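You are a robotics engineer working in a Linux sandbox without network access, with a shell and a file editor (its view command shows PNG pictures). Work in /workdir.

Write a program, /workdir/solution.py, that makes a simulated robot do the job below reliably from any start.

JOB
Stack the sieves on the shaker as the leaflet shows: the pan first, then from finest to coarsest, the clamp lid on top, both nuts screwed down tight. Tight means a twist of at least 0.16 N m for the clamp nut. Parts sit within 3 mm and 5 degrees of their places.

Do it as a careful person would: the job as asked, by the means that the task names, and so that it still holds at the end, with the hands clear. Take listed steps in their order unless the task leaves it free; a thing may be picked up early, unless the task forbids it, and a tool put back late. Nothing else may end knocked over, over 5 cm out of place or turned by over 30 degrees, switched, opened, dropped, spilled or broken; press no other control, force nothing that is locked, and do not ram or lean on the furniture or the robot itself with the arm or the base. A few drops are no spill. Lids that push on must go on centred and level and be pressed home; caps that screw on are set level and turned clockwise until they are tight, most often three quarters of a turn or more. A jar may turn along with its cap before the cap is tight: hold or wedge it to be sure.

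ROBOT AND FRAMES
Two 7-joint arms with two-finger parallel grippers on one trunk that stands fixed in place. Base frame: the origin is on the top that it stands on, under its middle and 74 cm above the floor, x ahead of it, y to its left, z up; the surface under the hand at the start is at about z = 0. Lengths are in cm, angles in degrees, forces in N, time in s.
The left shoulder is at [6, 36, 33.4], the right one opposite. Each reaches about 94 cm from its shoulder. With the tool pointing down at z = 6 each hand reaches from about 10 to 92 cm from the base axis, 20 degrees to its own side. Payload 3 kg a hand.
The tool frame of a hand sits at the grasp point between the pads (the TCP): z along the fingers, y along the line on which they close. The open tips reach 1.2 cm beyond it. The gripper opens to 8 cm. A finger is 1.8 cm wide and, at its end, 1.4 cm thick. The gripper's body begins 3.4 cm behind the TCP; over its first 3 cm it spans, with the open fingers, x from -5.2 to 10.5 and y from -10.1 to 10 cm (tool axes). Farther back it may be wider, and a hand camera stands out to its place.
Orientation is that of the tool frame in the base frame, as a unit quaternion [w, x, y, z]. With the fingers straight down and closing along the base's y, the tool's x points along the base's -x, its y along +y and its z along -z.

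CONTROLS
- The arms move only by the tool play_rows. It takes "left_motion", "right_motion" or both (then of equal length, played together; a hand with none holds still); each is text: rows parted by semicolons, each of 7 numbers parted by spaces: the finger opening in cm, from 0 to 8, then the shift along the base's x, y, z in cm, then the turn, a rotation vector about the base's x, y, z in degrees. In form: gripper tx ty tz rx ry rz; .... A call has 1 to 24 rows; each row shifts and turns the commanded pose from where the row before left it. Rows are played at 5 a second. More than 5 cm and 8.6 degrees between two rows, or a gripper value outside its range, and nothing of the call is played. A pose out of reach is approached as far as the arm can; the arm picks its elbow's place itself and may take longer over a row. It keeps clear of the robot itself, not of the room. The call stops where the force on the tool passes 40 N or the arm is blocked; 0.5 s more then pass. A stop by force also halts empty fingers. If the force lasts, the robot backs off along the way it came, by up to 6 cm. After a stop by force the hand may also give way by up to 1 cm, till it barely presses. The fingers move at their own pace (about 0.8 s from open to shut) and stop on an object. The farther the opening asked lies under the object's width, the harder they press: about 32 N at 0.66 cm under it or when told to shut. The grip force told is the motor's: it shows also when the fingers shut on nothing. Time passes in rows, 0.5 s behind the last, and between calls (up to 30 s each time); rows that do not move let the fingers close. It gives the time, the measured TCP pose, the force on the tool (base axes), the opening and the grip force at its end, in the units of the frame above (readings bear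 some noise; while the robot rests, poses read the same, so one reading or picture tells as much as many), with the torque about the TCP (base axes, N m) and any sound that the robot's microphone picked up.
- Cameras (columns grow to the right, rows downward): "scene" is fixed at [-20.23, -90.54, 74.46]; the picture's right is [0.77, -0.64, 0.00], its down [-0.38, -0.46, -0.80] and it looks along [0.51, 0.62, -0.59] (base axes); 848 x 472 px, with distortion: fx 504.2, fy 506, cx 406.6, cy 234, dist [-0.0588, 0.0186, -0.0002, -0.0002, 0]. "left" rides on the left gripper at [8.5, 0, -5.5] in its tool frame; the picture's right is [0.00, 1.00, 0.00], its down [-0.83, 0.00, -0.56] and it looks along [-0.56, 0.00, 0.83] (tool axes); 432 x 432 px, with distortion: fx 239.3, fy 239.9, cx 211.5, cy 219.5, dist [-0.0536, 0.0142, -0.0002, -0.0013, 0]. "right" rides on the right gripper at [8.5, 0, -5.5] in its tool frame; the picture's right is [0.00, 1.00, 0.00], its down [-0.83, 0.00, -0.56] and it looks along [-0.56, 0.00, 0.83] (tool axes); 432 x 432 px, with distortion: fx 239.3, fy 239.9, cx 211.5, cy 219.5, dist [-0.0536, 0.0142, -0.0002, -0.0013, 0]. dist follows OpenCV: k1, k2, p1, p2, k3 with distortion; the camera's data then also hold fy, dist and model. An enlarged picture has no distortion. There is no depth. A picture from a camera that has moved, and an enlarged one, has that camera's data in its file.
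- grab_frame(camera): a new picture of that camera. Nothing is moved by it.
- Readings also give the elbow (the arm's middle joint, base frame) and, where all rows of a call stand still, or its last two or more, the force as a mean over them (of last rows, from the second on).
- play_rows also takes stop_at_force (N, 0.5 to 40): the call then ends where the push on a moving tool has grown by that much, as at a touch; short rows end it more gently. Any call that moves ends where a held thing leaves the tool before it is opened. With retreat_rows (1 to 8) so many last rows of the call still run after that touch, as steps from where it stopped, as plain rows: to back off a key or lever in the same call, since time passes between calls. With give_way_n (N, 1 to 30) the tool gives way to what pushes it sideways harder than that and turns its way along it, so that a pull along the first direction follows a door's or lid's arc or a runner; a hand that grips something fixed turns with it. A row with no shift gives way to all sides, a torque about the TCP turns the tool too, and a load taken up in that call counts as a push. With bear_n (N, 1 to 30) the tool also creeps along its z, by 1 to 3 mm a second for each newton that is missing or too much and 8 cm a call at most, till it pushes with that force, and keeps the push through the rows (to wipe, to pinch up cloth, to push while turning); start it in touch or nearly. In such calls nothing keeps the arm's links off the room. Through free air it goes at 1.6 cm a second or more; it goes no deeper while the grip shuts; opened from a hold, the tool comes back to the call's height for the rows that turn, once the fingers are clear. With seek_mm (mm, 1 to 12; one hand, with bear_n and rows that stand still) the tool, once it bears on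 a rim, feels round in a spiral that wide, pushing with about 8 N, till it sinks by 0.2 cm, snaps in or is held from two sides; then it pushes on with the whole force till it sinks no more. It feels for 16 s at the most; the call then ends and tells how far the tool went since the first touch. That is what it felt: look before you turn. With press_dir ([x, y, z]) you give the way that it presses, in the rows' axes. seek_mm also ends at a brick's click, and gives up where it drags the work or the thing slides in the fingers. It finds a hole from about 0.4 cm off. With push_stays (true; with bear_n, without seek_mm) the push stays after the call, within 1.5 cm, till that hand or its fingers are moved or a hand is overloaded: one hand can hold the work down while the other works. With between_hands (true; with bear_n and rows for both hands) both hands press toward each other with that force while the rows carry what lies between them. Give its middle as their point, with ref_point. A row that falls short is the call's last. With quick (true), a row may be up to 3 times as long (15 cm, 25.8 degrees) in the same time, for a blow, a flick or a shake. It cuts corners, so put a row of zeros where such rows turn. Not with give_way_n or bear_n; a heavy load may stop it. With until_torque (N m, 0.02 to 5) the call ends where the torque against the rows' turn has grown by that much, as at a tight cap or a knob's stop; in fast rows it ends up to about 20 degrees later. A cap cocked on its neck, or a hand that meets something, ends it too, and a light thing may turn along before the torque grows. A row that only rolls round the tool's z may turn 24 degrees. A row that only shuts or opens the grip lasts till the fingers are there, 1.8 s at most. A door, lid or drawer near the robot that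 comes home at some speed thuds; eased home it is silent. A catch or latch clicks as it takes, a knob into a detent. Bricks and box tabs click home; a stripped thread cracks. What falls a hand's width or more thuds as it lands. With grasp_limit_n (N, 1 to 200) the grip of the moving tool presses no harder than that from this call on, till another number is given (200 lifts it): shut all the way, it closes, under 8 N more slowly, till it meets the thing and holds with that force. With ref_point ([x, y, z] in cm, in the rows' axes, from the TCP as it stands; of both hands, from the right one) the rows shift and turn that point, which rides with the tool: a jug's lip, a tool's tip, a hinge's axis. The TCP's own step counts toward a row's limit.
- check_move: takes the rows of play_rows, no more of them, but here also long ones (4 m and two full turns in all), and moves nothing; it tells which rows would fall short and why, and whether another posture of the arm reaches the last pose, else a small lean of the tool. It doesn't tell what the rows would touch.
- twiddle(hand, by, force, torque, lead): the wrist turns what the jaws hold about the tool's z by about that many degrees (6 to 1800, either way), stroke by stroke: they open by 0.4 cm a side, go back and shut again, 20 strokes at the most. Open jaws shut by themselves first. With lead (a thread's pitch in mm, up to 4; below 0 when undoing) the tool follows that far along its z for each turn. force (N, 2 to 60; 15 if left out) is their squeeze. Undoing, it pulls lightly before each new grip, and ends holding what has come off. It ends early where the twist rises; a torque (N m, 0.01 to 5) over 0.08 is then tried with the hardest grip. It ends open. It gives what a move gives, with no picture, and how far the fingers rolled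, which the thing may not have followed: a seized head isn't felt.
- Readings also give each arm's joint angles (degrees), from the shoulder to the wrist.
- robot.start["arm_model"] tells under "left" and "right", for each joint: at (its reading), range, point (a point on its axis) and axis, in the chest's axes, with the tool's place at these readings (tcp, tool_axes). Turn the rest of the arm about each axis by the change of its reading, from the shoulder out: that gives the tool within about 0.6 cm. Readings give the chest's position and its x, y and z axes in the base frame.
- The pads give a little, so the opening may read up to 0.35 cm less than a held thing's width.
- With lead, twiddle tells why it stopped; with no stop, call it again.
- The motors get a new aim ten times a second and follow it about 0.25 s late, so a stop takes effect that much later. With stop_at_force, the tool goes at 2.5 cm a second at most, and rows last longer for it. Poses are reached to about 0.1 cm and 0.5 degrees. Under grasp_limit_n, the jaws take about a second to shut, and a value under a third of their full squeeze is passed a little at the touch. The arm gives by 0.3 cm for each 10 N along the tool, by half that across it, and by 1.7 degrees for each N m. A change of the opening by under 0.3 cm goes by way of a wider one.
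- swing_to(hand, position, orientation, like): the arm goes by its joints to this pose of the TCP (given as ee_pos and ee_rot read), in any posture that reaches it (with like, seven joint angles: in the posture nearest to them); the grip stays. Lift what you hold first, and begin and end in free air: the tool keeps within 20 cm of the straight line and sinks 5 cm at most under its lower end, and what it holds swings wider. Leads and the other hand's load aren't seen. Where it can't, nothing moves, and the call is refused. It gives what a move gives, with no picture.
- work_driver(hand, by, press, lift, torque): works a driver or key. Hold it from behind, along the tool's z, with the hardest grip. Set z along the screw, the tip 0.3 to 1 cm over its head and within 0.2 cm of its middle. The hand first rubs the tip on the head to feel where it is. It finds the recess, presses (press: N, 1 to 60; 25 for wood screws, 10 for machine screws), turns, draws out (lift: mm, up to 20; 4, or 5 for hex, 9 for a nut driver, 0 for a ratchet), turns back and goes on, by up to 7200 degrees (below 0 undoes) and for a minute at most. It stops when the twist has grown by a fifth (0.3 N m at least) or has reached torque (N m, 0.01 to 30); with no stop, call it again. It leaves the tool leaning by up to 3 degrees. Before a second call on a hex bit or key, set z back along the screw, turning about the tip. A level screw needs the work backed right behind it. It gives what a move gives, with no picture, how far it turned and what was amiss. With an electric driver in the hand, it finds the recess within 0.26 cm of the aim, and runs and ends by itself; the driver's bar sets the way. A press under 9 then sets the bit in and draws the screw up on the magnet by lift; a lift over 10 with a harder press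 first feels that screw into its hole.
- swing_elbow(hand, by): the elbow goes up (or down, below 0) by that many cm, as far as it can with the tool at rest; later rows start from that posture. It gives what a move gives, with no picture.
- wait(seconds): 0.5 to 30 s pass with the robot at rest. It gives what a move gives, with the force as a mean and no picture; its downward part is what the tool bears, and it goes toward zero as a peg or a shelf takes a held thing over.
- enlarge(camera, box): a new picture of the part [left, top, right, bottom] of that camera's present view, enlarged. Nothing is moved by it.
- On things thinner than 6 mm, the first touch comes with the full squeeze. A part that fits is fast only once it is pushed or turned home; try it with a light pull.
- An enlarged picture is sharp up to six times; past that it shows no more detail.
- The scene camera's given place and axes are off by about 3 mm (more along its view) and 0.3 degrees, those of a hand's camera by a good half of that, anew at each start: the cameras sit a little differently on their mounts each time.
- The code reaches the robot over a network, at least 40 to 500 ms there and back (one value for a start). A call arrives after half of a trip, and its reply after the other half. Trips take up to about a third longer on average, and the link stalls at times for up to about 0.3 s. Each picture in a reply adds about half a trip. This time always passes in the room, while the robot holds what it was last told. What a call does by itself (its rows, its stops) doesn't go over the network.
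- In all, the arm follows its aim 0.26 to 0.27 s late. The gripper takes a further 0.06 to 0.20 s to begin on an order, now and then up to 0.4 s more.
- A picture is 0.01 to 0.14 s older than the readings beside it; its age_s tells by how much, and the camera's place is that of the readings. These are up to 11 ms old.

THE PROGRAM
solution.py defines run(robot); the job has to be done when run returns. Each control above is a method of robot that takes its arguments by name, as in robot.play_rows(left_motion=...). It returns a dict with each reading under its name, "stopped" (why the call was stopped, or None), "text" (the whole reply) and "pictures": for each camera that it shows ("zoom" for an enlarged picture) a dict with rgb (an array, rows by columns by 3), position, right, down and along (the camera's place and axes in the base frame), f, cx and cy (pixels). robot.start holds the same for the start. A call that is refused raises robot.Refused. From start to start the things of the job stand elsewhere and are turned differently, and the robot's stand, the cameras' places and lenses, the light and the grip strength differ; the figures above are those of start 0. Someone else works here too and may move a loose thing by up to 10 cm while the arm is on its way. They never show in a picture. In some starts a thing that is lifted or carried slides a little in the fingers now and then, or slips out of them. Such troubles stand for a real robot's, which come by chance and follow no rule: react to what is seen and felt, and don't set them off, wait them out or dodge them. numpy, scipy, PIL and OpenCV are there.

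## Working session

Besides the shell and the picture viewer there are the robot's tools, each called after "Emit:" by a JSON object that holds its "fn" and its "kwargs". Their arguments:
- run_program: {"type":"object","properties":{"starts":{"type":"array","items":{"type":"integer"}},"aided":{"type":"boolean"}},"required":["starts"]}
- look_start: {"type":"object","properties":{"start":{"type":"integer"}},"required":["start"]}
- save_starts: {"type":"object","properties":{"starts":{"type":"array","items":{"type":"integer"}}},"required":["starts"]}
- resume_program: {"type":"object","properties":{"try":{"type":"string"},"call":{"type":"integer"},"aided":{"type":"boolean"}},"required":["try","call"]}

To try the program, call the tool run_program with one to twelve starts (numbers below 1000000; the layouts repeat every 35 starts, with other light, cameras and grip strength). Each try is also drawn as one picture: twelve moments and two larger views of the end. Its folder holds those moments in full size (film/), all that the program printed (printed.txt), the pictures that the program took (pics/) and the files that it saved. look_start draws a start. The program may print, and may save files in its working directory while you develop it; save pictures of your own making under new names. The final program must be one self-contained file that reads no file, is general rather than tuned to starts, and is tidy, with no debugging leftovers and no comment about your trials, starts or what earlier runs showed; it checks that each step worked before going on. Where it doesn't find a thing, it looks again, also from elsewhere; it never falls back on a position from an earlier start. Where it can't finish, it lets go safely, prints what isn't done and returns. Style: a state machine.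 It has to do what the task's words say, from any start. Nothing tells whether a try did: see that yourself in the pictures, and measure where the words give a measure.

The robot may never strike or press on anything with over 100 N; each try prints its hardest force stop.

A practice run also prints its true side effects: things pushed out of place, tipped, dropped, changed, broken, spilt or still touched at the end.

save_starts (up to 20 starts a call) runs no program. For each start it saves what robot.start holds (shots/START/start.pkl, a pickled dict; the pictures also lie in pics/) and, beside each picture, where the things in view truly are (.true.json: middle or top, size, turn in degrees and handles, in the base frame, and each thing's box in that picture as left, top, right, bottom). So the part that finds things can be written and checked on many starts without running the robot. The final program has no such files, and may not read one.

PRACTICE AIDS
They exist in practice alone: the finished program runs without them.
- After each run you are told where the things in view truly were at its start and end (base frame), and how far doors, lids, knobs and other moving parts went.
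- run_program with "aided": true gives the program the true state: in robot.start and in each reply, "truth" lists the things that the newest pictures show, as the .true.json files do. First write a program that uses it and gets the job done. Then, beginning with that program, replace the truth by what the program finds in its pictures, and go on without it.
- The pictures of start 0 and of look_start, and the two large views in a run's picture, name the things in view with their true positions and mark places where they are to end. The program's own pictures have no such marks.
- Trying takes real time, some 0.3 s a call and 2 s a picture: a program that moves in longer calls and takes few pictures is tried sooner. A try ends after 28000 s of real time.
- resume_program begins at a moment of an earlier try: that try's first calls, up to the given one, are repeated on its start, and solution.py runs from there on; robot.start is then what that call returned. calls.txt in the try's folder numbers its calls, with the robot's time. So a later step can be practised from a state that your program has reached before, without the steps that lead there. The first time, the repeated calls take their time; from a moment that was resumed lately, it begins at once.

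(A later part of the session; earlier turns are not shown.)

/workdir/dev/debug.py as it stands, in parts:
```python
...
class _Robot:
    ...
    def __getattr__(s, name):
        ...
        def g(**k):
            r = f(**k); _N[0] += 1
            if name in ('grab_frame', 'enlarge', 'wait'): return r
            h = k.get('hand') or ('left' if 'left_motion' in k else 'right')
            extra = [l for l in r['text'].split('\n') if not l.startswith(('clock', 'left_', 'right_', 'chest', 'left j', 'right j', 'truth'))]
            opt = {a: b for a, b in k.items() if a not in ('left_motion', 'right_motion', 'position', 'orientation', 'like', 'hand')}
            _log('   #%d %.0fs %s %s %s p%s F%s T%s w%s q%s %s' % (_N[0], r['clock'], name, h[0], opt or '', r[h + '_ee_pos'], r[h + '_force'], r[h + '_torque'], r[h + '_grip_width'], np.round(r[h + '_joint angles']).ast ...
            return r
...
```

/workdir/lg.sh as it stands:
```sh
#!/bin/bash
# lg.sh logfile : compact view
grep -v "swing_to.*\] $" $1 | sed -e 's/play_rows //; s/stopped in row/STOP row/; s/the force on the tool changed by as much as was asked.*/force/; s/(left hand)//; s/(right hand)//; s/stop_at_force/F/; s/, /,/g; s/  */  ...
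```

View /workdir/v.png

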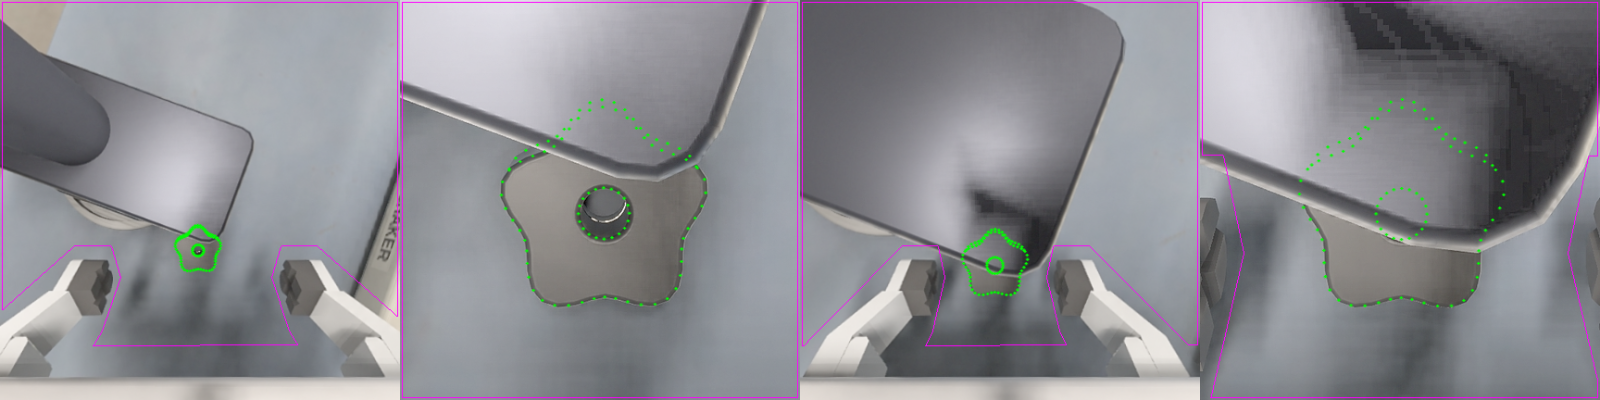

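```bash
cd /workdir && grep -h "pitches" runs/029_start*/log.txt | sed 's/np.float64//g' | tr -d '()' | sort | uniq | head -50; ./lg.sh runs/029_start17/log.txt 250 | grep -n "STOP" | grep -v ": force\|row 6\|held thing" | cut -c1-420; grep -h -i "40 N\|passed" runs/029_start17/log.txt | cut -c1-500
```

```text
  pitches [0.0, 0.161, 0.557, 0.302, 0.536]
  pitches [0.0, 0.296, 0.565, 1.115, 0.16]
  pitches [0.0, 0.296, 0.576, 0.16, 1.067]
  pitches [0.16, 0.552, 0.303, 0.987, 0.0]
  pitches [0.16, 0.552, 0.988, 0.302, 0.0]
  pitches [0.16, 0.552, 1.067, 0.0, 0.302]
  pitches [0.16, 0.557, 0.0, 0.303, 0.988]
  pitches [0.16, 0.557, 0.0, 0.305, 0.988]
  pitches [0.16, 0.558, 0.0, 1.115, 0.298]
  pitches [0.16, 0.559, 0.0, 0.295, 0.987]
  pitches [0.16, 0.566, 0.0, 0.295, 0.988]
  pitches [0.161, 0.0, 0.557, 0.302, 1.041]
  pitches [0.161, 0.57, 0.0, 0.302, 0.988]
  pitches [0.161, 0.58, 0.295, 0.0, 1.047]
  pitches [0.276, 0.295, 1.047]
  pitches [0.56, 0.162, 0.296, 0.0, 1.067]
  pitches [0.58, 0.295, 1.047]
  pitches [0.58, 0.296, 1.047]
  pitches [0.988]
  pitches []
   #185 229s play_rows l  p[30.09, 4.89, 11.99] F[0.2, 0.3, -1.2] T[0.01, 0.06, -0.01] w0.51 q[47, 6, 9, 146, -15, 46, -22] ['stops so far: 1, the hardest at 40 N']
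   #186 230s play_rows l  p[29.93, 4.84, 11.95] F[-0.1, -0.1, -0.9] T[-0.03, 0.04, 0.02] w0.51 q[47, 6, 9, 146, -16, 46, -22] ['stops so far: 1, the hardest at 40 N']
   #187 230s play_rows l  p[29.95, 4.84, 11.95] F[-1.1, -0.1, -0.4] T[0.0, 0.08, 0.04] w0.51 q[47, 6, 9, 146, -16, 46, -22] ['stops so far: 1, the hardest at 40 N']
   #188 232s play_rows l {'stop_at_force': 5} p[29.83, 4.79, 11.9] F[-0.2, -0.5, 0.6] T[0.0, 0.06, -0.01] w0.51 q[47, 6, 9, 146, -16, 46, -22] ['stops so far: 1, the hardest at 40 N', "stopped in row 3 (left hand): the force on the tool changed by as much as was asked; the commanded pose now lies on the row's line, as far along as the tool got"]
   #191 234s play_rows l  p[30.01, 4.62, 12.12] F[0.0, -0.3, -2.0] T[0.01, 0.01, -0.05] w0.51 q[47, 5, 9, 146, -15, 45, -22] ['stops so far: 1, the hardest at 40 N']
   #192 235s play_rows l  p[29.95, 4.74, 12.11] F[-1.4, 1.5, -0.8] T[0.02, 0.07, 0.0] w0.51 q[47, 5, 9, 146, -15, 45, -22] ['stops so far: 1, the hardest at 40 N']
   #193 236s play_rows l  p[29.98, 4.67, 12.08] F[-0.5, 0.9, -0.6] T[-0.01, 0.05, 0.0] w0.51 q[47, 5, 9, 146, -15, 45, -22] ['stops so far: 1, the hardest at 40 N']
   #194 237s play_rows l  p[29.93, 4.7, 11.98] F[-0.9, -0.7, -1.5] T[0.0, 0.03, -0.04] w0.51 q[47, 6, 9, 146, -16, 46, -22] ['stops so far: 1, the hardest at 40 N']
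   #195 237s play_rows l  p[30.05, 4.74, 12.06] F[0.2, 0.2, -1.6] T[-0.01, 0.08, -0.01] w0.51 q[47, 5, 9, 146, -16, 45, -22] ['stops so far: 1, the hardest at 40 N']
   #196 238s play_rows l  p[30.04, 4.76, 12.01] F[-0.2, -0.3, -1.6] T[0.02, 0.08, -0.01] w0.51 q[47, 5, 9, 146, -15, 45, -22] ['stops so far: 1, the hardest at 40 N']
   #197 239s play_rows l  p[30.04, 4.75, 12.02] F[-1.6, -0.2, -1.2] T[0.0, 0.06, 0.02] w0.51 q[47, 5, 9, 146, -15, 45, -22] ['stops so far: 1, the hardest at 40 N']
   #198 240s play_rows l  p[29.95, 4.74, 12.05] F[0.4, 0.3, -0.9] T[-0.02, 0.04, 0.03] w0.51 q[47, 5, 9, 146, -15, 45, -22] ['stops so far: 1, the hardest at 40 N']
   #199 241s play_rows l {'stop_at_force': 5} p[29.95, 4.72, 11.76] F[0.6, -0.2, -1.7] T[0.01, 0.06, -0.02] w0.51 q[46, 6, 9, 146, -16, 45, -22] ['stops so far: 1, the hardest at 40 N', "stopped in row 4 (left hand): the force on the tool changed by as much as was asked; the commanded pose now lies on the row's line, as far along as the tool got"]
   #202 244s play_rows l  p[30.0, 4.88, 11.96] F[-0.2, -0.3, -0.8] T[0.02, 0.06, 0.0] w0.51 q[47, 6, 9, 145, -16, 48, -21] ['stops so far: 1, the hardest at 40 N']
   #203 244s play_rows l  p[30.01, 4.88, 11.91] F[-0.3, -0.2, -0.7] T[0.01, 0.08, 0.01] w0.51 q[47, 6, 9, 145, -16, 47, -21] ['stops so far: 1, the hardest at 40 N']
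   #204 245s play_rows l  p[30.03, 4.8, 11.98] F[0.2, 0.0, -1.9] T[0.01, 0.08, 0.0] w0.51 q[47, 6, 9, 145, -16, 47, -21] ['stops so far: 1, the hardest at 40 N']
   #205 248s play_rows l {'stop_at_force': 5} p[30.01, 4.74, 11.21] F[-1.4, 0.9, 0.2] T[-0.02, -0.04, 0.08] w0.51 q[47, 8, 9, 145, -17, 47, -21] ['stops so far: 1, the hardest at 40 N', "stopped in row 5 (left hand): the force on the tool changed by as much as was asked; the commanded pose now lies on the row's line, as far along as the tool got"]
   #208 250s play_rows l  p[29.94, 4.78, 11.16] F[1.4, 2.5, 1.9] T[0.19, -0.14, 0.04] w0.51 q[47, 7, 9, 146, -17, 46, -21] ['stops so far: 1, the hardest at 40 N']
   #209 251s play_rows l  p[29.95, 4.77, 11.17] F[-0.4, 3.2, 1.1] T[0.22, -0.08, 0.07] w0.51 q[47, 7, 9, 146, -16, 46, -21] ['stops so far: 1, the hardest at 40 N']
   #210 252s play_rows l {'stop_at_force': 4} p[30.05, 4.79, 11.16] F[-0.9, -0.3, 2.0] T[0.06, -0.13, 0.03] w0.5 q[46, 7, 9, 145, -16, 46, -21] ['stops so far: 1, the hardest at 40 N', "stopped in row 3 (left hand): the force on the tool changed by as much as was asked; the commanded pose now lies on the row's line, as far along as the tool got"]
   #211 254s play_rows l  p[30.06, 4.8, 11.17] F[0.3, 0.1, 0.6] T[-0.04, -0.01, 0.01] w3.01 q[46, 7, 9, 145, -16, 46, -22] ['stops so far: 1, the hardest at 40 N']
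   #212 255s play_rows l {'stop_at_force': 6} p[30.07, 4.76, 14.1] F[-1.0, -0.3, 0.7] T[0.01, 0.01, -0.02] w3.01 q[46, 3, 10, 145, -14, 50, -24] ['stops so far: 1, the hardest at 40 N']
   #213 258s play_rows l  p[29.93, 4.91, 30.8] F[-0.9, -0.4, -0.5] T[0.0, 0.01, -0.01] w3.01 q[46, -16, 10, 137, -7, 75, -32] ['stops so far: 1, the hardest at 40 N']
   #214 260s play_rows l  p[29.93, 4.91, 30.77] F[-0.8, -0.5, 1.2] T[0.0, 0.0, 0.02] w7.97 q[46, -15, 10, 137, -7, 75, -32] ['stops so far: 1, the hardest at 40 N']
   #217 264s swing_to l  p[38.38, 19.51, 61.54] F[0.1, 1.1, 0.4] T[-0.01, -0.04, 0.01] w7.97 q[22, -23, 6, 98, -4, 113, -16] ['stops so far: 1, the hardest at 40 N']
   #218 266s swing_to l  p[18.22, 36.05, 81.62] F[-0.6, 1.1, -0.7] T[-0.02, -0.01, 0.05] w7.97 q[0, -30, 0, 60, 0, 150, 0] ['stops so far: 1, the hardest at 40 N']
   #219 268s swing_to r  p[45.75, -28.46, 64.95] F[0.4, -0.7, -0.5] T[0.0, 0.0, -0.01] w8.01 q[12, -19, -1, 91, 0, 108, 16] ['stops so far: 1, the hardest at 40 N']
   #220 270s swing_to r  p[53.57, -17.32, 36.89] F[0.1, 0.1, 0.2] T[0.01, 0.02, 0.0] w8.01 q[23, -8, -2, 122, 1, 66, 31] ['stops so far: 1, the hardest at 40 N']
   #221 272s swing_to r  p[41.67, -14.16, 11.88] F[-0.1, 0.4, 0.2] T[-0.01, 0.0, 0.01] w8.01 q[27, 3, 5, 153, 0, 24, 47] ['stops so far: 1, the hardest at 40 N']
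   #224 276s play_rows r {'stop_at_force': 8} p[41.53, -14.19, 6.35] F[-0.7, 0.0, 0.0] T[-0.01, -0.02, -0.01] w3.05 q[27, 14, 4, 152, -3, 14, 48] ['stops so far: 1, the hardest at 40 N']
   #228 282s play_rows r {'stop_at_force': 15} p[41.68, -14.07, 12.94] F[-1.0, -0.6, -0.1] T[0.0, -0.01, -0.04] w3.05 q[27, 2, 5, 153, 0, 26, 46] ['stops so far: 1, the hardest at 40 N']
   #229 284s swing_to r  p[53.25, -17.93, 37.73] F[-0.6, 0.4, -0.4] T[0.02, -0.02, 0.04] w3.05 q[21, -9, 0, 122, 0, 67, 31] ['stops so far: 1, the hardest at 40 N']
   #230 285s swing_to r  p[45.11, -28.53, 65.26] F[0.2, 0.6, -0.4] T[0.01, 0.0, -0.02] w3.05 q[9, -20, 2, 91, 0, 108, 15] ['stops so far: 1, the hardest at 40 N']
   #231 287s swing_to r  p[18.19, -36.01, 81.59] F[-0.3, 0.2, 0.3] T[-0.04, 0.01, -0.01] w3.05 q[0, -30, 0, 60, 0, 150, 0] ['stops so far: 1, the hardest at 40 N']
   #232 289s swing_to l  p[41.09, 27.37, 68.56] F[0.6, -1.0, 0.4] T[-0.02, -0.01, 0.01] w7.97 q[5, -11, 5, 74, 5, 131, 11] ['stops so far: 1, the hardest at 40 N']
   #233 290s swing_to l  p[51.31, 15.62, 45.94] F[-1.0, 0.1, -0.5] T[0.05, 0.0, 0.0] w7.97 q[10, 8, 11, 88, 9, 113, 22] ['stops so far: 1, the hardest at 40 N']
   #241 300s swing_to l  p[51.28, 45.53, 45.98] F[-0.7, 0.1, 0.3] T[0.01, 0.03, 0.0] w7.97 q[-6, 2, -3, 94, -5, 112, -10] ['stops so far: 1, the hardest at 40 N']
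   #244 305s swing_to l  p[40.31, 40.02, 68.33] F[0.3, 0.2, -0.1] T[0.0, 0.02, 0.02] w7.97 q[-4, -14, -1, 77, -2, 131, -6] ['stops so far: 1, the hardest at 40 N']
   #245 307s swing_to l  p[18.23, 35.96, 81.55] F[-0.1, -0.4, -0.6] T[0.05, 0.0, -0.02] w7.97 q[0, -30, 0, 60, 0, 150, 0] ['stops so far: 1, the hardest at 40 N']
   #246 308s play_rows r  p[18.22, -36.01, 81.57] F[0.1, -0.6, 0.6] T[-0.02, -0.02, -0.02] w7.97 q[0, -30, 0, 60, 0, 150, 0] ['stops so far: 1, the hardest at 40 N']
   #247 310s swing_to r  p[41.83, -25.13, 69.11] F[-0.6, 0.1, 0.4] T[-0.02, -0.02, -0.01] w7.97 q[12, -8, 1, 70, 7, 132, 14] ['stops so far: 1, the hardest at 40 N']
   #248 312s swing_to r  p[51.19, -8.45, 46.05] F[0.3, 0.5, -0.7] T[0.01, -0.02, 0.0] w7.97 q[25, 13, 0, 81, 13, 113, 28] ['stops so far: 1, the hardest at 40 N']
   #253 320s swing_to r  p[51.23, -36.28, 45.99] F[0.3, 0.9, 0.4] T[-0.03, -0.02, 0.02] w7.97 q[-53, 2, 53, 96, -1, 113, 1] ['stops so far: 1, the hardest at 40 N']
   #256 326s swing_to r  p[36.97, -34.21, 21.65] F[-0.3, 0.3, 0.6] T[-0.01, 0.0, -0.03] w7.97 q[8, -18, -2, 154, -6, 66, -8] ['stops so far: 1, the hardest at 40 N']
   #260 329s swing_to r  p[47.23, -14.08, 21.63] F[0.0, 0.5, 0.0] T[0.05, -0.01, 0.01] w7.97 q[26, 7, 1, 125, 4, 70, 8] ['stops so far: 1, the hardest at 40 N']
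   #264 333s swing_to r  p[47.99, -0.63, 16.53] F[0.3, -0.2, -0.2] T[-0.01, -0.03, 0.02] w7.97 q[9, 18, 29, 123, 6, 46, 40] ['stops so far: 1, the hardest at 40 N']
   #265 335s swing_to r  p[47.66, 12.71, 22.18] F[-0.5, -0.3, 0.1] T[-0.01, -0.05, -0.01] w7.97 q[-8, 29, 56, 121, 9, 22, 71] ['stops so far: 1, the hardest at 40 N']
   #266 336s swing_to r  p[50.6, 17.69, 41.81] F[-0.1, 0.8, 0.6] T[-0.01, -0.01, 0.04] w7.97 q[-25, 40, 85, 119, 13, -1, 100] ['stops so far: 1, the hardest at 40 N']
   #267 338s swing_to r  p[21.71, 9.74, 24.41] F[0.5, -0.5, -0.3] T[-0.04, -0.02, 0.02] w7.97 q[-39, 36, 103, 155, 19, 7, 103] ['stops so far: 1, the hardest at 40 N']
   #268 340s swing_to r  p[21.75, 9.76, 18.42] F[0.1, -0.5, 0.1] T[0.01, 0.0, 0.01] w7.97 q[-25, 41, 85, 156, 10, -1, 103] ['stops so far: 1, the hardest at 40 N']
   #272 345s swing_to r  p[21.86, 9.74, 24.43] F[0.2, -0.1, 0.0] T[0.02, 0.01, -0.01] w7.97 q[-39, 36, 103, 155, 20, 8, 102] ['stops so far: 1, the hardest at 40 N']
   #273 346s swing_to r  p[41.85, 17.86, 36.19] F[-0.3, 0.2, 0.3] T[-0.04, -0.02, -0.06] w7.97 q[-25, 25, 85, 130, 12, 0, 101] ['stops so far: 1, the hardest at 40 N']
   #274 350s swing_to r  p[49.58, 2.46, 17.97] F[0.9, -0.3, 0.5] T[0.0, 0.01, 0.02] w7.97 q[-2, 18, 42, 133, 5, 17, -13] ['stops so far: 1, the hardest at 40 N']
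   #275 353s swing_to r  p[54.07, -18.49, 15.69] F[0.2, 0.3, 0.4] T[0.0, 0.02, -0.02] w7.97 q[17, 10, 3, 135, -1, 35, -129] ['stops so far: 1, the hardest at 40 N']
   #276 356s swing_to r  p[46.02, -19.53, 11.95] F[-0.5, -0.4, -0.5] T[0.01, -0.02, -0.01] w7.97 q[18, 5, 5, 150, 0, 24, -188] ['stops so far: 1, the hardest at 40 N']
   #279 360s play_rows r {'stop_at_force': 8} p[45.94, -19.54, 6.32] F[-0.2, 0.2, 1.1] T[0.01, 0.01, 0.0] w3.05 q[24, 15, -1, 149, 0, 16, -187] ['stops so far: 1, the hardest at 40 N']
   #282 364s play_rows r {'stop_at_force': 5} p[45.97, -19.62, 2.91] F[0.3, 0.1, 0.4] T[-0.03, 0.01, 0.0] w3.05 q[22, 21, 0, 148, 0, 11, -188] ['stops so far: 1, the hardest at 40 N']
   #283 365s play_rows r  p[46.06, -19.5, 2.88] F[-0.4, 0.6, 0.4] T[-0.01, -0.01, -0.01] w3.05 q[22, 22, 0, 148, 0, 11, -188] ['stops so far: 1, the hardest at 40 N']
   #284 366s play_rows r  p[45.95, -19.52, 2.9] F[-0.6, -0.5, -0.4] T[0.04, 0.0, -0.01] w3.05 q[22, 21, 0, 148, 0, 11, -188] ['stops so far: 1, the hardest at 40 N']
   #285 368s play_rows r  p[45.96, -19.5, 2.91] F[0.4, 0.2, 0.2] T[0.05, 0.02, -0.02] w0.26 q[23, 21, 0, 148, 0, 11, -187] ['stops so far: 1, the hardest at 40 N']
   #288 372s play_rows r  p[45.76, -19.43, 8.67] F[-0.2, 0.2, -0.1] T[0.0, 0.02, 0.01] w0.0 q[21, 11, 1, 150, 0, 20, -187] ['stops so far: 1, the hardest at 40 N', 'stopped in row 8 (right hand): the held thing left the tool; the commanded pose is now the measured one']
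   #290 374s play_rows r  p[45.75, -19.43, 8.66] F[-0.4, 0.2, -0.5] T[-0.02, 0.0, 0.05] w2.99 q[21, 11, 1, 150, 0, 20, -187] ['stops so far: 1, the hardest at 40 N']
   #291 377s play_rows r {'stop_at_force': 15} p[45.91, -19.49, 13.04] F[0.1, -0.3, 0.5] T[0.0, -0.03, -0.01] w2.99 q[21, 3, 2, 150, 0, 27, -187] ['stops so far: 1, the hardest at 40 N']
   #292 379s swing_to r  p[55.55, -22.85, 38.17] F[-0.6, 0.4, -0.9] T[-0.03, 0.0, 0.03] w2.99 q[16, -8, -1, 120, 0, 68, -125] ['stops so far: 1, the hardest at 40 N']
   #293 382s swing_to r  p[45.66, -30.77, 65.51] F[0.0, -0.9, -0.2] T[0.01, 0.01, -0.01] w2.99 q[7, -19, 1, 90, 0, 109, -62] ['stops so far: 1, the hardest at 40 N']
   #294 384s swing_to r  p[18.18, -35.99, 81.53] F[0.1, -0.3, 0.5] T[-0.04, 0.0, 0.01] w2.99 q[0, -30, 0, 60, 0, 150, 0] ['stops so far: 1, the hardest at 40 N']
   #295 386s swing_to l  p[39.68, 20.78, 66.06] F[0.2, 0.1, 0.0] T[0.02, 0.0, -0.03] w7.97 q[-18, -14, 32, 79, 7, 129, 15] ['stops so far: 1, the hardest at 40 N']
   #296 388s swing_to l  p[44.55, 9.02, 46.01] F[0.2, 1.0, -0.2] T[0.0, -0.03, -0.04] w7.97 q[-24, 2, 53, 97, 13, 108, 31] ['stops so far: 1, the hardest at 40 N']
   #303 397s swing_to l  p[44.59, 38.94, 46.03] F[-0.4, 0.3, 0.6] T[0.02, 0.0, -0.01] w7.97 q[-13, -11, 9, 110, -1, 111, -5] ['stops so far: 1, the hardest at 40 N']
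   #308 402s swing_to l  p[36.95, 36.44, 67.72] F[-0.2, -0.2, -0.4] T[0.0, 0.0, 0.05] w7.97 q[-7, -20, 5, 85, 0, 131, -3] ['stops so far: 1, the hardest at 40 N']
   #309 404s swing_to l  p[18.15, 35.99, 81.68] F[-0.2, 1.4, 0.2] T[-0.01, -0.01, 0.0] w7.97 q[0, -30, 0, 60, 0, 150, 0] ['stops so far: 1, the hardest at 40 N']
   #310 406s play_rows r  p[18.19, -35.98, 81.54] F[0.3, -0.3, -0.1] T[-0.01, -0.02, 0.02] w8.02 q[0, -30, 0, 60, 0, 150, 0] ['stops so far: 1, the hardest at 40 N']
   #311 407s swing_to r  p[38.77, -29.05, 67.96] F[0.5, -0.4, 0.3] T[0.01, 0.0, -0.04] w8.02 q[22, -17, -11, 81, 5, 129, 12] ['stops so far: 1, the hardest at 40 N']
   #312 409s swing_to r  p[44.56, -15.01, 45.99] F[0.1, 0.3, 0.0] T[0.02, -0.02, -0.01] w8.02 q[48, -4, -24, 102, 11, 109, 25] ['stops so far: 1, the hardest at 40 N']
   #316 414s swing_to r  p[37.17, -35.86, 21.67] F[-0.3, 0.1, -0.3] T[0.0, -0.01, -0.02] w8.02 q[-1, -18, 0, 154, 2, 66, 4] ['stops so far: 1, the hardest at 40 N']
   #320 418s swing_to r  p[46.53, -13.06, 21.64] F[-0.2, -0.2, 0.0] T[-0.01, 0.01, 0.0] w8.02 q[15, 7, 15, 125, -3, 70, -2] ['stops so far: 1, the hardest at 40 N']
   #324 422s swing_to r  p[54.99, -18.02, 34.73] F[0.2, -0.2, -0.7] T[-0.01, 0.0, -0.04] w8.02 q[19, -5, 1, 122, 0, 63, 6] ['stops so far: 1, the hardest at 40 N']
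   #325 425s swing_to r  p[37.32, 9.39, 29.82] F[0.7, -0.4, 0.2] T[0.03, 0.01, 0.01] w8.02 q[35, -4, 14, 135, 66, 39, 22] ['stops so far: 1, the hardest at 40 N']
   #326 428s swing_to r  p[17.12, 8.46, 18.43] F[0.0, -0.4, 0.0] T[-0.04, 0.0, 0.02] w8.02 q[49, -3, 30, 149, 132, 15, 37] ['stops so far: 1, the hardest at 40 N']
   #331 432s swing_to r  p[27.59, 20.68, 46.85] F[-0.3, 0.1, 0.0] T[-0.01, -0.01, -0.03] w8.02 q[40, -10, 20, 126, 98, 48, 28] ['stops so far: 1, the hardest at 40 N']
   #332 434s swing_to r  p[31.36, 10.53, 66.39] F[-0.8, 0.4, 0.0] T[-0.07, -0.04, 0.0] w8.02 q[26, -16, 14, 104, 66, 82, 19] ['stops so far: 1, the hardest at 40 N']
< truncated lines 102-260 >
... 3, 117, 0, 54, -19] ['stops so far: 1, the hardest at 40 N']
   #614 833s play_rows r  p[34.91, 13.9, 26.29] F[0.4, -0.4, 0.2] T[0.04, 0.0, 0.0] w3.75 q[57, 9, 3, 118, -1, 53, -19] ['stops so far: 1, the hardest at 40 N']
   #615 834s play_rows r  p[34.98, 13.77, 26.41] F[-0.1, -0.4, 0.3] T[0.0, 0.01, 0.0] w3.75 q[57, 9, 3, 118, 0, 54, -20] ['stops so far: 1, the hardest at 40 N']
   #616 834s play_rows r  p[35.0, 13.9, 26.29] F[-0.7, 0.0, -0.5] T[-0.02, 0.02, -0.02] w3.75 q[57, 9, 3, 117, 0, 54, -19] ['stops so far: 1, the hardest at 40 N']
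   #617 835s play_rows r  p[34.92, 13.85, 26.38] F[-1.0, 0.3, -0.1] T[0.01, 0.01, 0.03] w3.75 q[57, 9, 3, 118, -1, 54, -19] ['stops so far: 1, the hardest at 40 N']
   #618 836s play_rows r  p[34.93, 13.85, 26.38] F[-0.3, 1.4, -0.1] T[-0.03, -0.01, 0.02] w3.75 q[57, 9, 3, 118, -1, 54, -19] ['stops so far: 1, the hardest at 40 N']
   #619 842s play_rows r {'bear_n': 4, 'seek_mm': 3} p[35.03, 13.85, 25.04] F[0.3, -1.0, 0.4] T[-0.04, -0.04, -0.04] w3.75 q[57, 10, 3, 118, -1, 52, -20] ['the right tool went since the first touch: [0.0, 0.0, 0.0]', 'stops so far: 1, the hardest at 40 N', 'stopped in row 6 (right hand): it sank and bears again, or is held from two sides; the commanded pose is now the measured one']
   #620 908s twiddle r {'by': 1800, 'torque': 0.3, 'lead': 1.25} p[34.98, 13.84, 24.68] F[-0.6, -0.2, 0.9] T[0.01, -0.02, 0.0] w5.76 q[46, 10, 14, 119, -3, 50, 103] ['stops so far: 1, the hardest at 40 N', 'fingers rolled: 1020.0', 'strokes: 7']
   #623 910s play_rows r {'stop_at_force': 8} p[34.97, 13.82, 24.79] F[0.3, 0.5, 0.5] T[-0.01, 0.02, 0.0] w5.76 q[46, 10, 14, 119, -3, 50, 103] ['stops so far: 1, the hardest at 40 N']
   #624 977s twiddle r {'by': 1800, 'torque': 0.3, 'lead': 1.25} p[34.99, 13.78, 24.44] F[-0.3, 0.4, -0.4] T[-0.02, -0.03, -0.02] w5.76 q[42, 11, 19, 120, -4, 50, 94] ['stops so far: 1, the hardest at 40 N', 'fingers rolled: 890.0', 'strokes: 6']
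   #627 979s play_rows r {'stop_at_force': 8} p[35.08, 13.82, 24.42] F[-0.4, -0.6, 0.3] T[-0.02, 0.02, 0.0] w5.76 q[41, 11, 19, 119, -4, 50, 94] ['stops so far: 1, the hardest at 40 N']
   #628 1017s twiddle r {'by': 1800, 'torque': 0.3, 'lead': 1.25} p[34.84, 13.55, 24.3] F[-0.9, -0.2, -0.6] T[0.0, -0.02, -0.03] w5.82 q[29, 11, 32, 120, -7, 50, -34] ['stops so far: 1, the hardest at 40 N', 'fingers rolled: 266.0', 'strokes: 4', 'stopped: the twist at the wrist rose to the torque asked for']
   #631 1020s play_rows r  p[34.84, 13.56, 24.3] F[0.5, -0.4, -0.4] T[0.04, 0.0, 0.01] w5.82 q[29, 11, 32, 120, -7, 50, -34] ['stops so far: 1, the hardest at 40 N']
   #632 1022s play_rows r {'stop_at_force': 6} p[34.83, 13.54, 27.35] F[-0.2, 0.1, -0.3] T[-0.02, 0.01, -0.01] w5.82 q[28, 9, 32, 118, -5, 54, -35] ['stops so far: 1, the hardest at 40 N']
   #633 1023s play_rows r  p[34.97, 13.72, 30.94] F[-0.1, -0.1, -0.2] T[-0.02, 0.01, 0.02] w5.82 q[28, 6, 32, 115, -4, 58, -36] ['stops so far: 1, the hardest at 40 N']
   #634 1025s play_rows r  p[34.97, 13.72, 30.91] F[0.1, -0.8, 0.2] T[-0.03, 0.02, 0.01] w7.98 q[28, 6, 32, 115, -4, 58, -36] ['stops so far: 1, the hardest at 40 N']
   #637 1028s swing_to r  p[53.88, -5.12, 27.38] F[0.5, 0.4, 0.3] T[0.02, -0.01, 0.0] w7.98 q[16, 4, 17, 125, -2, 44, 14] ['stops so far: 1, the hardest at 40 N']
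   #638 1030s swing_to r  p[61.48, -30.71, 25.03] F[-0.7, 0.2, 0.1] T[-0.03, -0.01, -0.02] w7.98 q[4, 2, 1, 134, -1, 29, 64] ['stops so far: 1, the hardest at 40 N']
   #639 1032s swing_to r  p[57.38, -30.96, 10.92] F[0.0, -0.6, -0.6] T[0.03, -0.02, 0.02] w7.98 q[4, 17, 1, 134, -1, 29, 64] ['stops so far: 1, the hardest at 40 N']
   #643 1036s play_rows r {'stop_at_force': 8} p[57.17, -30.97, 5.73] F[-0.3, 0.5, -0.4] T[0.02, 0.0, 0.01] w5.48 q[4, 24, 1, 134, -1, 22, 64] ['stops so far: 1, the hardest at 40 N']
   #647 1039s play_rows r  p[57.34, -31.06, 5.2] F[0.4, -0.1, 0.1] T[0.02, 0.02, -0.01] w5.48 q[5, 25, 1, 133, -1, 22, 64] ['stops so far: 1, the hardest at 40 N']
   #648 1042s play_rows r {'stop_at_force': 5} p[57.52, -30.82, 1.75] F[-0.2, -0.8, -0.1] T[-0.01, 0.04, 0.02] w5.48 q[5, 31, 0, 131, -1, 18, 64] ['stops so far: 1, the hardest at 40 N']
   #649 1043s play_rows r  p[57.45, -30.96, 1.85] F[-0.1, -0.1, -0.2] T[-0.02, -0.02, 0.0] w5.48 q[5, 30, 0, 131, -1, 19, 64] ['stops so far: 1, the hardest at 40 N']
   #650 1044s play_rows r  p[57.32, -30.93, 1.87] F[-0.7, 0.5, -0.6] T[-0.01, -0.01, 0.0] w5.48 q[5, 30, 0, 132, -1, 18, 64] ['stops so far: 1, the hardest at 40 N']
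   #651 1044s play_rows r  p[57.32, -30.93, 1.86] F[-0.2, 0.2, -0.4] T[0.0, 0.0, 0.0] w5.48 q[5, 30, 0, 132, -1, 18, 64] ['stops so far: 1, the hardest at 40 N']
   #652 1046s play_rows r  p[57.3, -30.94, 1.85] F[-1.1, 0.1, 0.1] T[0.01, -0.03, 0.0] w3.74 q[5, 30, 0, 132, -1, 18, 64] ['stops so far: 1, the hardest at 40 N']
   #655 1050s play_rows r  p[57.24, -31.06, 9.25] F[-0.1, -0.4, 1.2] T[-0.03, 0.03, 0.01] w0.02 q[5, 19, 0, 134, 0, 27, 64] ['stops so far: 1, the hardest at 40 N', 'stopped in row 10 (right hand): the held thing left the tool; the commanded pose is now the measured one']
   #657 1053s play_rows r  p[57.22, -31.06, 9.23] F[-0.1, 0.1, 0.0] T[0.01, 0.03, 0.01] w5.47 q[5, 19, 0, 134, 0, 27, 64] ['stops so far: 1, the hardest at 40 N']
   #658 1056s play_rows r {'stop_at_force': 15} p[57.31, -31.13, 12.82] F[0.2, -0.2, -1.1] T[0.01, 0.0, 0.0] w5.47 q[5, 14, 0, 134, 0, 32, 64] ['stops so far: 1, the hardest at 40 N']
   #659 1057s swing_to r  p[61.62, -32.58, 39.69] F[-0.2, 0.0, 0.0] T[0.01, 0.03, 0.01] w5.47 q[3, 0, 1, 109, 0, 71, 42] ['stops so far: 1, the hardest at 40 N']
   #660 1059s swing_to r  p[47.45, -34.68, 66.53] F[-0.3, 0.3, -0.5] T[-0.01, -0.01, 0.01] w5.47 q[3, -15, -1, 85, 0, 111, 22] ['stops so far: 1, the hardest at 40 N']
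   #661 1062s swing_to r  p[18.31, -36.02, 81.52] F[0.5, -0.4, -0.7] T[0.0, -0.02, 0.02] w5.47 q[0, -30, 0, 60, 0, 150, 0] ['stops so far: 1, the hardest at 40 N']
   #662 1063s swing_to l  p[41.15, 27.31, 68.46] F[-0.8, 0.1, -0.1] T[0.05, 0.02, -0.03] w8.01 q[5, -11, 5, 74, 5, 131, 11] ['stops so far: 1, the hardest at 40 N']
   #663 1065s swing_to l  p[51.23, 15.74, 46.02] F[0.4, -0.4, -0.2] T[0.01, -0.01, 0.01] w8.01 q[10, 8, 11, 88, 9, 112, 22] ['stops so far: 1, the hardest at 40 N']
   #666 1070s swing_to l  p[51.2, 45.74, 46.06] F[0.3, -0.1, -0.7] T[-0.02, 0.01, -0.02] w8.01 q[-7, 2, -3, 94, -5, 113, -10] ['stops so far: 1, the hardest at 40 N']
   #669 1078s swing_to l  p[40.24, 40.06, 68.39] F[0.2, 0.5, -0.1] T[0.0, -0.01, 0.01] w8.01 q[-4, -14, -1, 77, -2, 131, -6] ['stops so far: 1, the hardest at 40 N']
   #670 1080s swing_to l  p[18.2, 36.0, 81.54] F[0.8, -1.1, 0.6] T[-0.04, -0.04, 0.03] w8.01 q[-1, -30, 0, 60, 0, 150, 0] ['stops so far: 1, the hardest at 40 N']
   #671 1082s play_rows r  p[18.29, -36.0, 81.52] F[0.3, 0.6, -0.2] T[-0.03, 0.03, 0.02] w7.98 q[1, -30, 0, 60, 0, 150, 0] ['stops so far: 1, the hardest at 40 N']
   #672 1083s swing_to r  p[41.93, -25.16, 69.11] F[-0.4, 0.4, -0.1] T[0.04, 0.01, 0.01] w7.98 q[12, -8, 1, 70, 7, 132, 14] ['stops so far: 1, the hardest at 40 N']
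   #673 1085s swing_to r  p[51.34, -8.32, 45.93] F[0.2, -0.5, -0.6] T[-0.02, -0.01, 0.01] w7.98 q[26, 14, 0, 80, 14, 113, 28] ['stops so far: 1, the hardest at 40 N']
   #677 1091s swing_to r  p[51.34, -36.37, 45.99] F[-0.1, 0.3, -0.4] T[-0.01, 0.01, 0.02] w7.98 q[-52, 2, 52, 96, -1, 113, 1] ['stops so far: 1, the hardest at 40 N']
   #680 1099s swing_to r  p[57.72, -34.4, 10.95] F[-0.2, 0.1, -0.3] T[-0.01, 0.0, -0.02] w7.98 q[5, 17, -3, 134, 2, 29, -11] ['stops so far: 1, the hardest at 40 N']
   #684 1103s play_rows r {'stop_at_force': 8} p[57.41, -34.42, 5.27] F[-0.5, -0.2, -0.4] T[0.03, 0.01, -0.01] w5.47 q[4, 25, -2, 134, 3, 21, -12] ['stops so far: 1, the hardest at 40 N']
   #688 1106s play_rows r  p[57.64, -34.51, 5.41] F[0.3, 0.3, -0.1] T[0.03, -0.05, -0.02] w5.47 q[5, 25, -2, 133, 2, 22, -11] ['stops so far: 1, the hardest at 40 N']
   #689 1109s play_rows r {'stop_at_force': 5} p[57.68, -34.29, 1.95] F[-0.4, 0.3, -0.4] T[-0.04, 0.02, 0.04] w5.47 q[4, 30, -2, 132, 3, 18, -11] ['stops so far: 1, the hardest at 40 N']
   #690 1110s play_rows r  p[57.61, -34.49, 1.96] F[0.1, -0.2, -0.6] T[0.03, -0.01, -0.02] w5.47 q[4, 30, -2, 132, 3, 18, -12] ['stops so far: 1, the hardest at 40 N']
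   #691 1112s play_rows r  p[57.59, -34.48, 1.94] F[0.0, 0.2, 0.2] T[-0.03, -0.01, 0.03] w3.73 q[4, 30, -2, 131, 3, 19, -12] ['stops so far: 1, the hardest at 40 N']
   #694 1116s play_rows r  p[57.85, -34.37, 10.75] F[-0.4, -1.0, 0.8] T[0.01, -0.01, 0.0] w3.73 q[4, 17, -2, 134, 2, 29, -11] ['stops so far: 1, the hardest at 40 N']
   #697 1118s swing_to r  p[62.02, -34.1, 25.02] F[0.2, 0.0, 0.2] T[0.01, -0.01, 0.01] w3.73 q[4, 2, -2, 134, 2, 29, -11] ['stops so far: 1, the hardest at 40 N']
   #698 1120s swing_to r  p[34.98, -3.79, 28.79] F[-0.3, 0.1, -0.9] T[-0.01, 0.04, -0.01] w3.73 q[48, -17, 0, 144, 0, 53, -32] ['stops so far: 1, the hardest at 40 N']
   #701 1123s play_rows r {'stop_at_force': 6} p[35.0, -3.8, 27.31] F[0.4, -0.4, -0.4] T[-0.04, -0.02, 0.05] w3.73 q[48, -15, 0, 144, 0, 51, -32] ['stops so far: 1, the hardest at 40 N']
   #704 1126s play_rows r  p[35.15, -3.96, 26.4] F[0.5, -1.0, -0.4] T[0.0, -0.02, 0.0] w3.73 q[48, -14, 0, 145, 0, 50, -32] ['stops so far: 1, the hardest at 40 N']
   #705 1126s play_rows r  p[35.08, -3.87, 26.39] F[-0.8, -0.4, -0.1] T[0.02, -0.02, 0.02] w3.73 q[48, -14, 0, 146, 0, 49, -32] ['stops so far: 1, the hardest at 40 N']
   #706 1127s play_rows r  p[35.09, -3.88, 26.38] F[0.0, -0.2, 0.6] T[0.03, 0.0, 0.03] w3.73 q[48, -14, 0, 145, 0, 49, -32] ['stops so far: 1, the hardest at 40 N']
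   #707 1128s play_rows r  p[35.08, -3.87, 26.37] F[0.2, 0.6, -1.1] T[-0.03, 0.01, 0.01] w3.73 q[48, -14, 0, 145, 0, 49, -31] ['stops so far: 1, the hardest at 40 N']
   #708 1129s play_rows r  p[35.08, -3.87, 26.41] F[0.0, -0.1, -1.3] T[-0.02, -0.01, 0.01] w3.73 q[48, -14, 0, 145, 0, 49, -33] ['stops so far: 1, the hardest at 40 N']
   #709 1130s play_rows r  p[35.08, -3.88, 26.4] F[0.2, -0.5, -0.7] T[0.0, -0.01, 0.01] w3.73 q[48, -14, 0, 145, 0, 49, -33] ['stops so far: 1, the hardest at 40 N']
   #710 1131s play_rows r  p[35.1, -3.95, 26.4] F[-0.5, 0.6, 0.7] T[0.0, 0.02, 0.02] w3.73 q[48, -14, 0, 145, 0, 49, -32] ['stops so far: 1, the hardest at 40 N']
   #711 1131s play_rows r  p[35.1, -3.95, 26.4] F[0.0, -0.2, -0.6] T[-0.01, -0.02, 0.01] w3.73 q[48, -14, 0, 145, 0, 49, -32] ['stops so far: 1, the hardest at 40 N']
   #712 1136s play_rows r {'bear_n': 4, 'seek_mm': 3} p[34.99, -3.78, 25.06] F[0.3, 0.4, -0.2] T[0.04, 0.08, -0.02] w3.73 q[48, -13, 0, 146, 0, 47, -32] ['the right tool went since the first touch: [-0.13, 0.12, -0.71]', 'stops so far: 1, the hardest at 40 N', 'stopped in row 6 (right hand): it sank and bears again, or is held from two sides; the commanded pose is now the measured one']
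   #713 1203s twiddle r {'by': 1800, 'torque': 0.3, 'lead': 1.25} p[34.98, -3.8, 24.67] F[-0.7, -0.5, -0.6] T[-0.01, 0.01, 0.01] w5.8 q[18, -15, 30, 147, 10, 46, 101] ['stops so far: 1, the hardest at 40 N', 'fingers rolled: 1040.0', 'strokes: 7']
   #716 1205s play_rows r {'stop_at_force': 8} p[35.03, -3.89, 24.66] F[0.4, -0.1, 0.6] T[0.03, 0.0, -0.01] w5.8 q[18, -15, 30, 147, 10, 46, 100] ['stops so far: 1, the hardest at 40 N']
   #717 1270s twiddle r {'by': 1800, 'torque': 0.3, 'lead': 1.25} p[35.04, -3.78, 24.23] F[-0.4, 0.1, -0.7] T[0.01, 0.02, 0.01] w5.76 q[15, -14, 33, 146, 11, 46, 100] ['stops so far: 1, the hardest at 40 N', 'fingers rolled: 900.0', 'strokes: 6']
   #720 1273s play_rows r {'stop_at_force': 8} p[34.94, -3.82, 24.45] F[0.0, -0.7, -0.3] T[0.02, 0.01, -0.02] w5.76 q[15, -15, 33, 146, 11, 47, 100] ['stops so far: 1, the hardest at 40 N']
   #721 1310s twiddle r {'by': 1800, 'torque': 0.3, 'lead': 1.25} p[35.0, -3.76, 24.28] F[-0.1, 0.6, -0.4] T[-0.04, 0.03, 0.0] w5.76 q[36, -12, 12, 147, 4, 46, -73] ['stops so far: 1, the hardest at 40 N', 'fingers rolled: 208.0', 'strokes: 4', 'stopped: the twist at the wrist rose to the torque asked for']
   #724 1313s play_rows r  p[35.0, -3.76, 24.28] F[1.3, -0.1, -0.9] T[-0.02, 0.0, -0.02] w5.76 q[36, -12, 12, 147, 4, 46, -73] ['stops so far: 1, the hardest at 40 N']
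   #725 1315s play_rows r {'stop_at_force': 6} p[34.93, -3.68, 27.22] F[0.2, 0.0, -0.4] T[-0.01, -0.01, 0.0] w5.76 q[36, -15, 12, 145, 4, 50, -73] ['stops so far: 1, the hardest at 40 N']
   #726 1316s play_rows r  p[34.89, -3.71, 30.75] F[-0.6, 0.0, -0.4] T[-0.01, 0.02, 0.01] w5.76 q[36, -18, 12, 142, 4, 56, -74] ['stops so far: 1, the hardest at 40 N']
   #727 1318s play_rows r  p[34.9, -3.69, 30.75] F[-0.5, 0.0, -0.2] T[0.0, -0.01, -0.01] w7.96 q[36, -18, 12, 142, 4, 56, -73] ['stops so far: 1, the hardest at 40 N']
   #730 1321s swing_to r  p[35.09, 13.93, 28.79] F[-0.2, -0.1, -0.8] T[0.0, 0.0, 0.0] w7.96 q[56, 8, 4, 116, -1, 57, -20] ['stops so far: 1, the hardest at 40 N']
   #733 1324s play_rows r  p[35.01, 13.86, 27.81] F[0.8, 1.2, -0.6] T[0.0, 0.01, -0.02] w5.48 q[56, 8, 4, 116, 0, 56, -20] ['stops so far: 1, the hardest at 40 N']
   #734 1327s play_rows r {'stop_at_force': 5} p[34.94, 13.91, 24.2] F[-0.4, -0.3, -0.6] T[-0.02, 0.0, 0.0] w5.48 q[56, 11, 4, 119, -1, 50, -19] ['stops so far: 1, the hardest at 40 N']
   #735 1328s play_rows r  p[35.09, 13.84, 24.16] F[-1.0, 0.2, -0.3] T[0.0, -0.02, 0.0] w5.48 q[56, 11, 4, 119, -1, 51, -20] ['stops so far: 1, the hardest at 40 N']
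   #736 1342s twiddle r {'by': 1800, 'torque': 0.3, 'lead': 1.25} p[35.17, 13.73, 24.13] F[0.3, 0.2, -1.2] T[0.0, -0.02, 0.03] w5.8 q[56, 11, 3, 119, -1, 51, -1] ['stops so far: 1, the hardest at 40 N', 'fingers rolled: 17.0', 'strokes: 2', 'stopped: the twist at the wrist rose to the torque asked for']
   #739 1344s play_rows r  p[35.17, 13.73, 24.13] F[-0.6, 0.2, -0.9] T[0.03, -0.01, -0.01] w5.8 q[56, 11, 3, 119, -1, 51, -1] ['stops so far: 1, the hardest at 40 N']
   #740 1346s play_rows r {'stop_at_force': 6} p[35.17, 13.81, 27.28] F[0.5, 0.0, -0.5] T[0.0, -0.02, -0.01] w5.8 q[56, 9, 4, 117, -1, 55, -1] ['stops so far: 1, the hardest at 40 N']
   #741 1347s play_rows r  p[35.1, 13.75, 31.05] F[0.1, 0.7, -0.5] T[-0.01, -0.01, -0.02] w5.8 q[56, 6, 4, 114, 0, 60, -1] ['stops so far: 1, the hardest at 40 N']
   #742 1349s play_rows r  p[35.1, 13.75, 31.05] F[0.7, 0.3, 0.1] T[0.01, -0.01, 0.01] w7.99 q[56, 6, 4, 114, 0, 60, -1] ['stops so far: 1, the hardest at 40 N']
   #745 1353s swing_to r  p[46.04, -2.53, 53.16] F[-0.4, -0.4, 0.0] T[0.01, -0.03, 0.03] w7.99 q[44, -6, -4, 96, -1, 90, 0] ['stops so far: 1, the hardest at 40 N']
   #746 1354s swing_to r  p[39.81, -23.54, 71.58] F[-0.3, -0.3, 0.2] T[0.02, 0.04, -0.01] w7.99 q[18, -18, 2, 78, 0, 120, 0] ['stops so far: 1, the hardest at 40 N']
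   #747 1357s swing_to r  p[18.31, -35.96, 81.58] F[0.4, 0.1, 0.5] T[0.02, -0.01, -0.01] w7.99 q[0, -30, 0, 60, 0, 150, 0] ['stops so far: 1, the hardest at 40 N']
```

```bash
cd /workdir && sed -i "s/'left j', 'right j', 'truth'))\]/'left j', 'right j', 'truth', 'stops so far'))]/" dev/debug.py && ./lg.sh runs/029_start17/log.txt 420 | sed "s/'stops so far[^']*',*//" | awk '/#17[0-9] /{f=1} /#186 /{f=0} f' | cut -c1-250 | tail -22
```

```text
 #175 213s l p[29.97,4.92,29.75] F[-0.1,0.9,-0.5] T[-0.01,0.07,0.0] w0.5 q[49,-14,8,137,-10,76,-29]   err [0. 0.05 0.08] [ 0.14 -0.16 -0.04]
 #176 220s l {'F': 8} p[29.95,4.73,13.21] F[-0.5,0.1,-0.4] T[0.01,0.05,0.0] w0.5 q[48,5,9,144,-16,51,-21]   err [-0.02 -0.14 -0.11] [ 0.14 -0.16 -0.04]
 fit feel_grip SIEVE [34.95 4.86 10.5 ] moved [0. 0.07 0.02] tilt 0.8 q 0.67
 grip [-0.89 5.08 2.61] [-0.34 0.91 -0.07] w 0.5 score 0
 #179 223s l p[30.01,4.94,11.94] F[0.1,0.0,-1.9] T[-0.04,0.09,0.0] w0.5 q[47,6,8,145,-16,48,-21]   err [-0. 0.11 -0.17] [-0.26 0.19 0.07]
 #180 224s l p[30.04,4.81,12.09] F[0.2,-0.1,-1.5] T[-0.03,0.05,0.01] w0.5 q[47,6,9,145,-16,48,-21]   err [ 0.03 -0.06 0.05] [-0.25 0.05 -0.05]
 #181 225s l p[30.0,4.82,12.14] F[0.2,0.2,-1.0] T[-0.04,0.08,-0.01] w0.5 q[47,6,9,145,-17,48,-21]   err [-0.02 -0. 0.04] [ 0.03 -0.2 0.1 ]
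 #182 226s l {'F': 5} p[30.04,4.78,11.28] F[-0.4,0.0,-1.1] T[0.05,0.1,0.02] w0.51 q[47,8,8,145,-17,47,-20]   err [ 0.03 -0.05 0.02] [ 0.14 -0.05 0.03]
 fit feel_grip SIEVE [35.06 4.94 8.67] moved [0.01 0.12 0.1 ] tilt 1.9 q 0.60
 grip [-0.74 5.09 2.56] [-0.39 2.93 -0.07] w 0.51 score 0
 #185 229s l p[30.09,4.89,11.99] F[0.2,0.3,-1.2] T[0.01,0.06,-0.01] w0.51 q[47,6,9,146,-15,46,-22] []  err [ 0.11 0.09 -0.01] [-0.12 0.29 -0.11]
```

```bash
cd /workdir && grep -n "#18[25] " runs/029_start17/log.txt | cut -c1-400; sed -n 183,186p runs/029_start17/calls.txt; ./lg.sh runs/029_start17/log.txt 420 | sed "s/'stops so far[^']*',*//" | awk '/#186 /{f=1} /#213 /{f=0} f' | grep "grip\|'F'" | cut -c1-200; for r in runs/02[89]_*; do echo -n "$(basename $r) pecks:"; awk '/^SEAT/{f=1;n=0} f&&/stop_at_force.: 5/{n++} /^RELEASE/{if(f)printf " %d",n; f=0}' $r/log.txt; echo; done
```

```text
162:   #182 226s play_rows l {'stop_at_force': 5} p[30.04, 4.78, 11.28] F[-0.4, 0.0, -1.1] T[0.05, 0.1, 0.02] w0.51 q[47, 8, 8, 145, -17, 47, -20] 
166:   #185 229s play_rows l  p[30.09, 4.89, 11.99] F[0.2, 0.3, -1.2] T[0.01, 0.06, -0.01] w0.51 q[47, 6, 9, 146, -15, 46, -22] ['stops so far: 1, the hardest at 40 N']
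183 227.3 s wait
184 227.4 s grab_frame
185 228.7 s play_rows
186 229.6 s play_rows
 #188 232s l {'F': 5} p[29.83,4.79,11.9] F[-0.2,-0.5,0.6] T[0.0,0.06,-0.01] w0.51 q[47,6,9,146,-16,46,-22] ["STOP row 3 : force  err [-0.15 -0.01 0.75] [ 0.13 -0.12 -0.1 ]
 fit feel_grip SIEVE [34.98 4.93 9.16] moved [-0. -0.01 -0.02] tilt 0.5 q 0.66
 grip [-0.76 5.09 2.57] [-0.47 3.19 -0.08] w 0.51 score 0
 #199 241s l {'F': 5} p[29.95,4.72,11.76] F[0.6,-0.2,-1.7] T[0.01,0.06,-0.02] w0.51 q[46,6,9,146,-16,45,-22] ["STOP row 4 : force  err [-0.02 -0.01 0.58] [-0.15 0.23 -0.33]
 fit feel_grip SIEVE [35.01 4.69 9.14] moved [ 0.01 -0.07 0.03] tilt 1.9 q 0.66
 grip [-0.82 5.1 2.52] [-0.55 1.41 -0.14] w 0.51 score 0
 #205 248s l {'F': 5} p[30.01,4.74,11.21] F[-1.4,0.9,0.2] T[-0.02,-0.04,0.08] w0.51 q[47,8,9,145,-17,47,-21] ["STOP row 5 : force  err [-0.04 -0.07 0.08] [0.29 0.07 0.15]
 fit feel_grip SIEVE [35.05 4.94 8.58] moved [-0. 0.06 0.06] tilt 1.0 q 0.62
 grip [-0.74 5.09 2.48] [-0.65 2.01 -0.2 ] w 0.51 score 0
 #210 252s l {'F': 4} p[30.05,4.79,11.16] F[-0.9,-0.3,2.0] T[0.06,-0.13,0.03] w0.5 q[46,7,9,145,-16,46,-21] ["STOP row 3 : force  err [0.07 0.01 0.37] [-0.04 0.05 0.01]
 #212 255s l {'F': 6} p[30.07,4.76,14.1] F[-1.0,-0.3,0.7] T[0.01,0.01,-0.02] w3.01 q[46,3,10,145,-14,50,-24] []  err [ 0.01 -0.04 -0.07] [-0.01 -0.01 0.08]
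028_start1 pecks: 1 2 1 1 5 2
028_start11 pecks: 6 1 1 1 1 2
028_start7 pecks: 2 1 1 1 1 2
029_start14 pecks: 2 1 1 3 1 2
029_start15 pecks: 1 1 1 1 1 2
029_start16 pecks: 1 1 1 1 1 2
029_start17 pecks: 1 4 1 1 1 2
029_start20 pecks: 1 1 1 1 1 2
029_start21 pecks: 1 1 1 1 1 2
029_start22 pecks: 1 1 1 1 4 3
029_start24 pecks: 5 1 1 1 1 2
029_start25 pecks: 1 2 1 1 1 2
029_start26 pecks:
029_start27 pecks: 1 1 1 1 1 2
029_start28 pecks: 1 1 1 1 1 2
```

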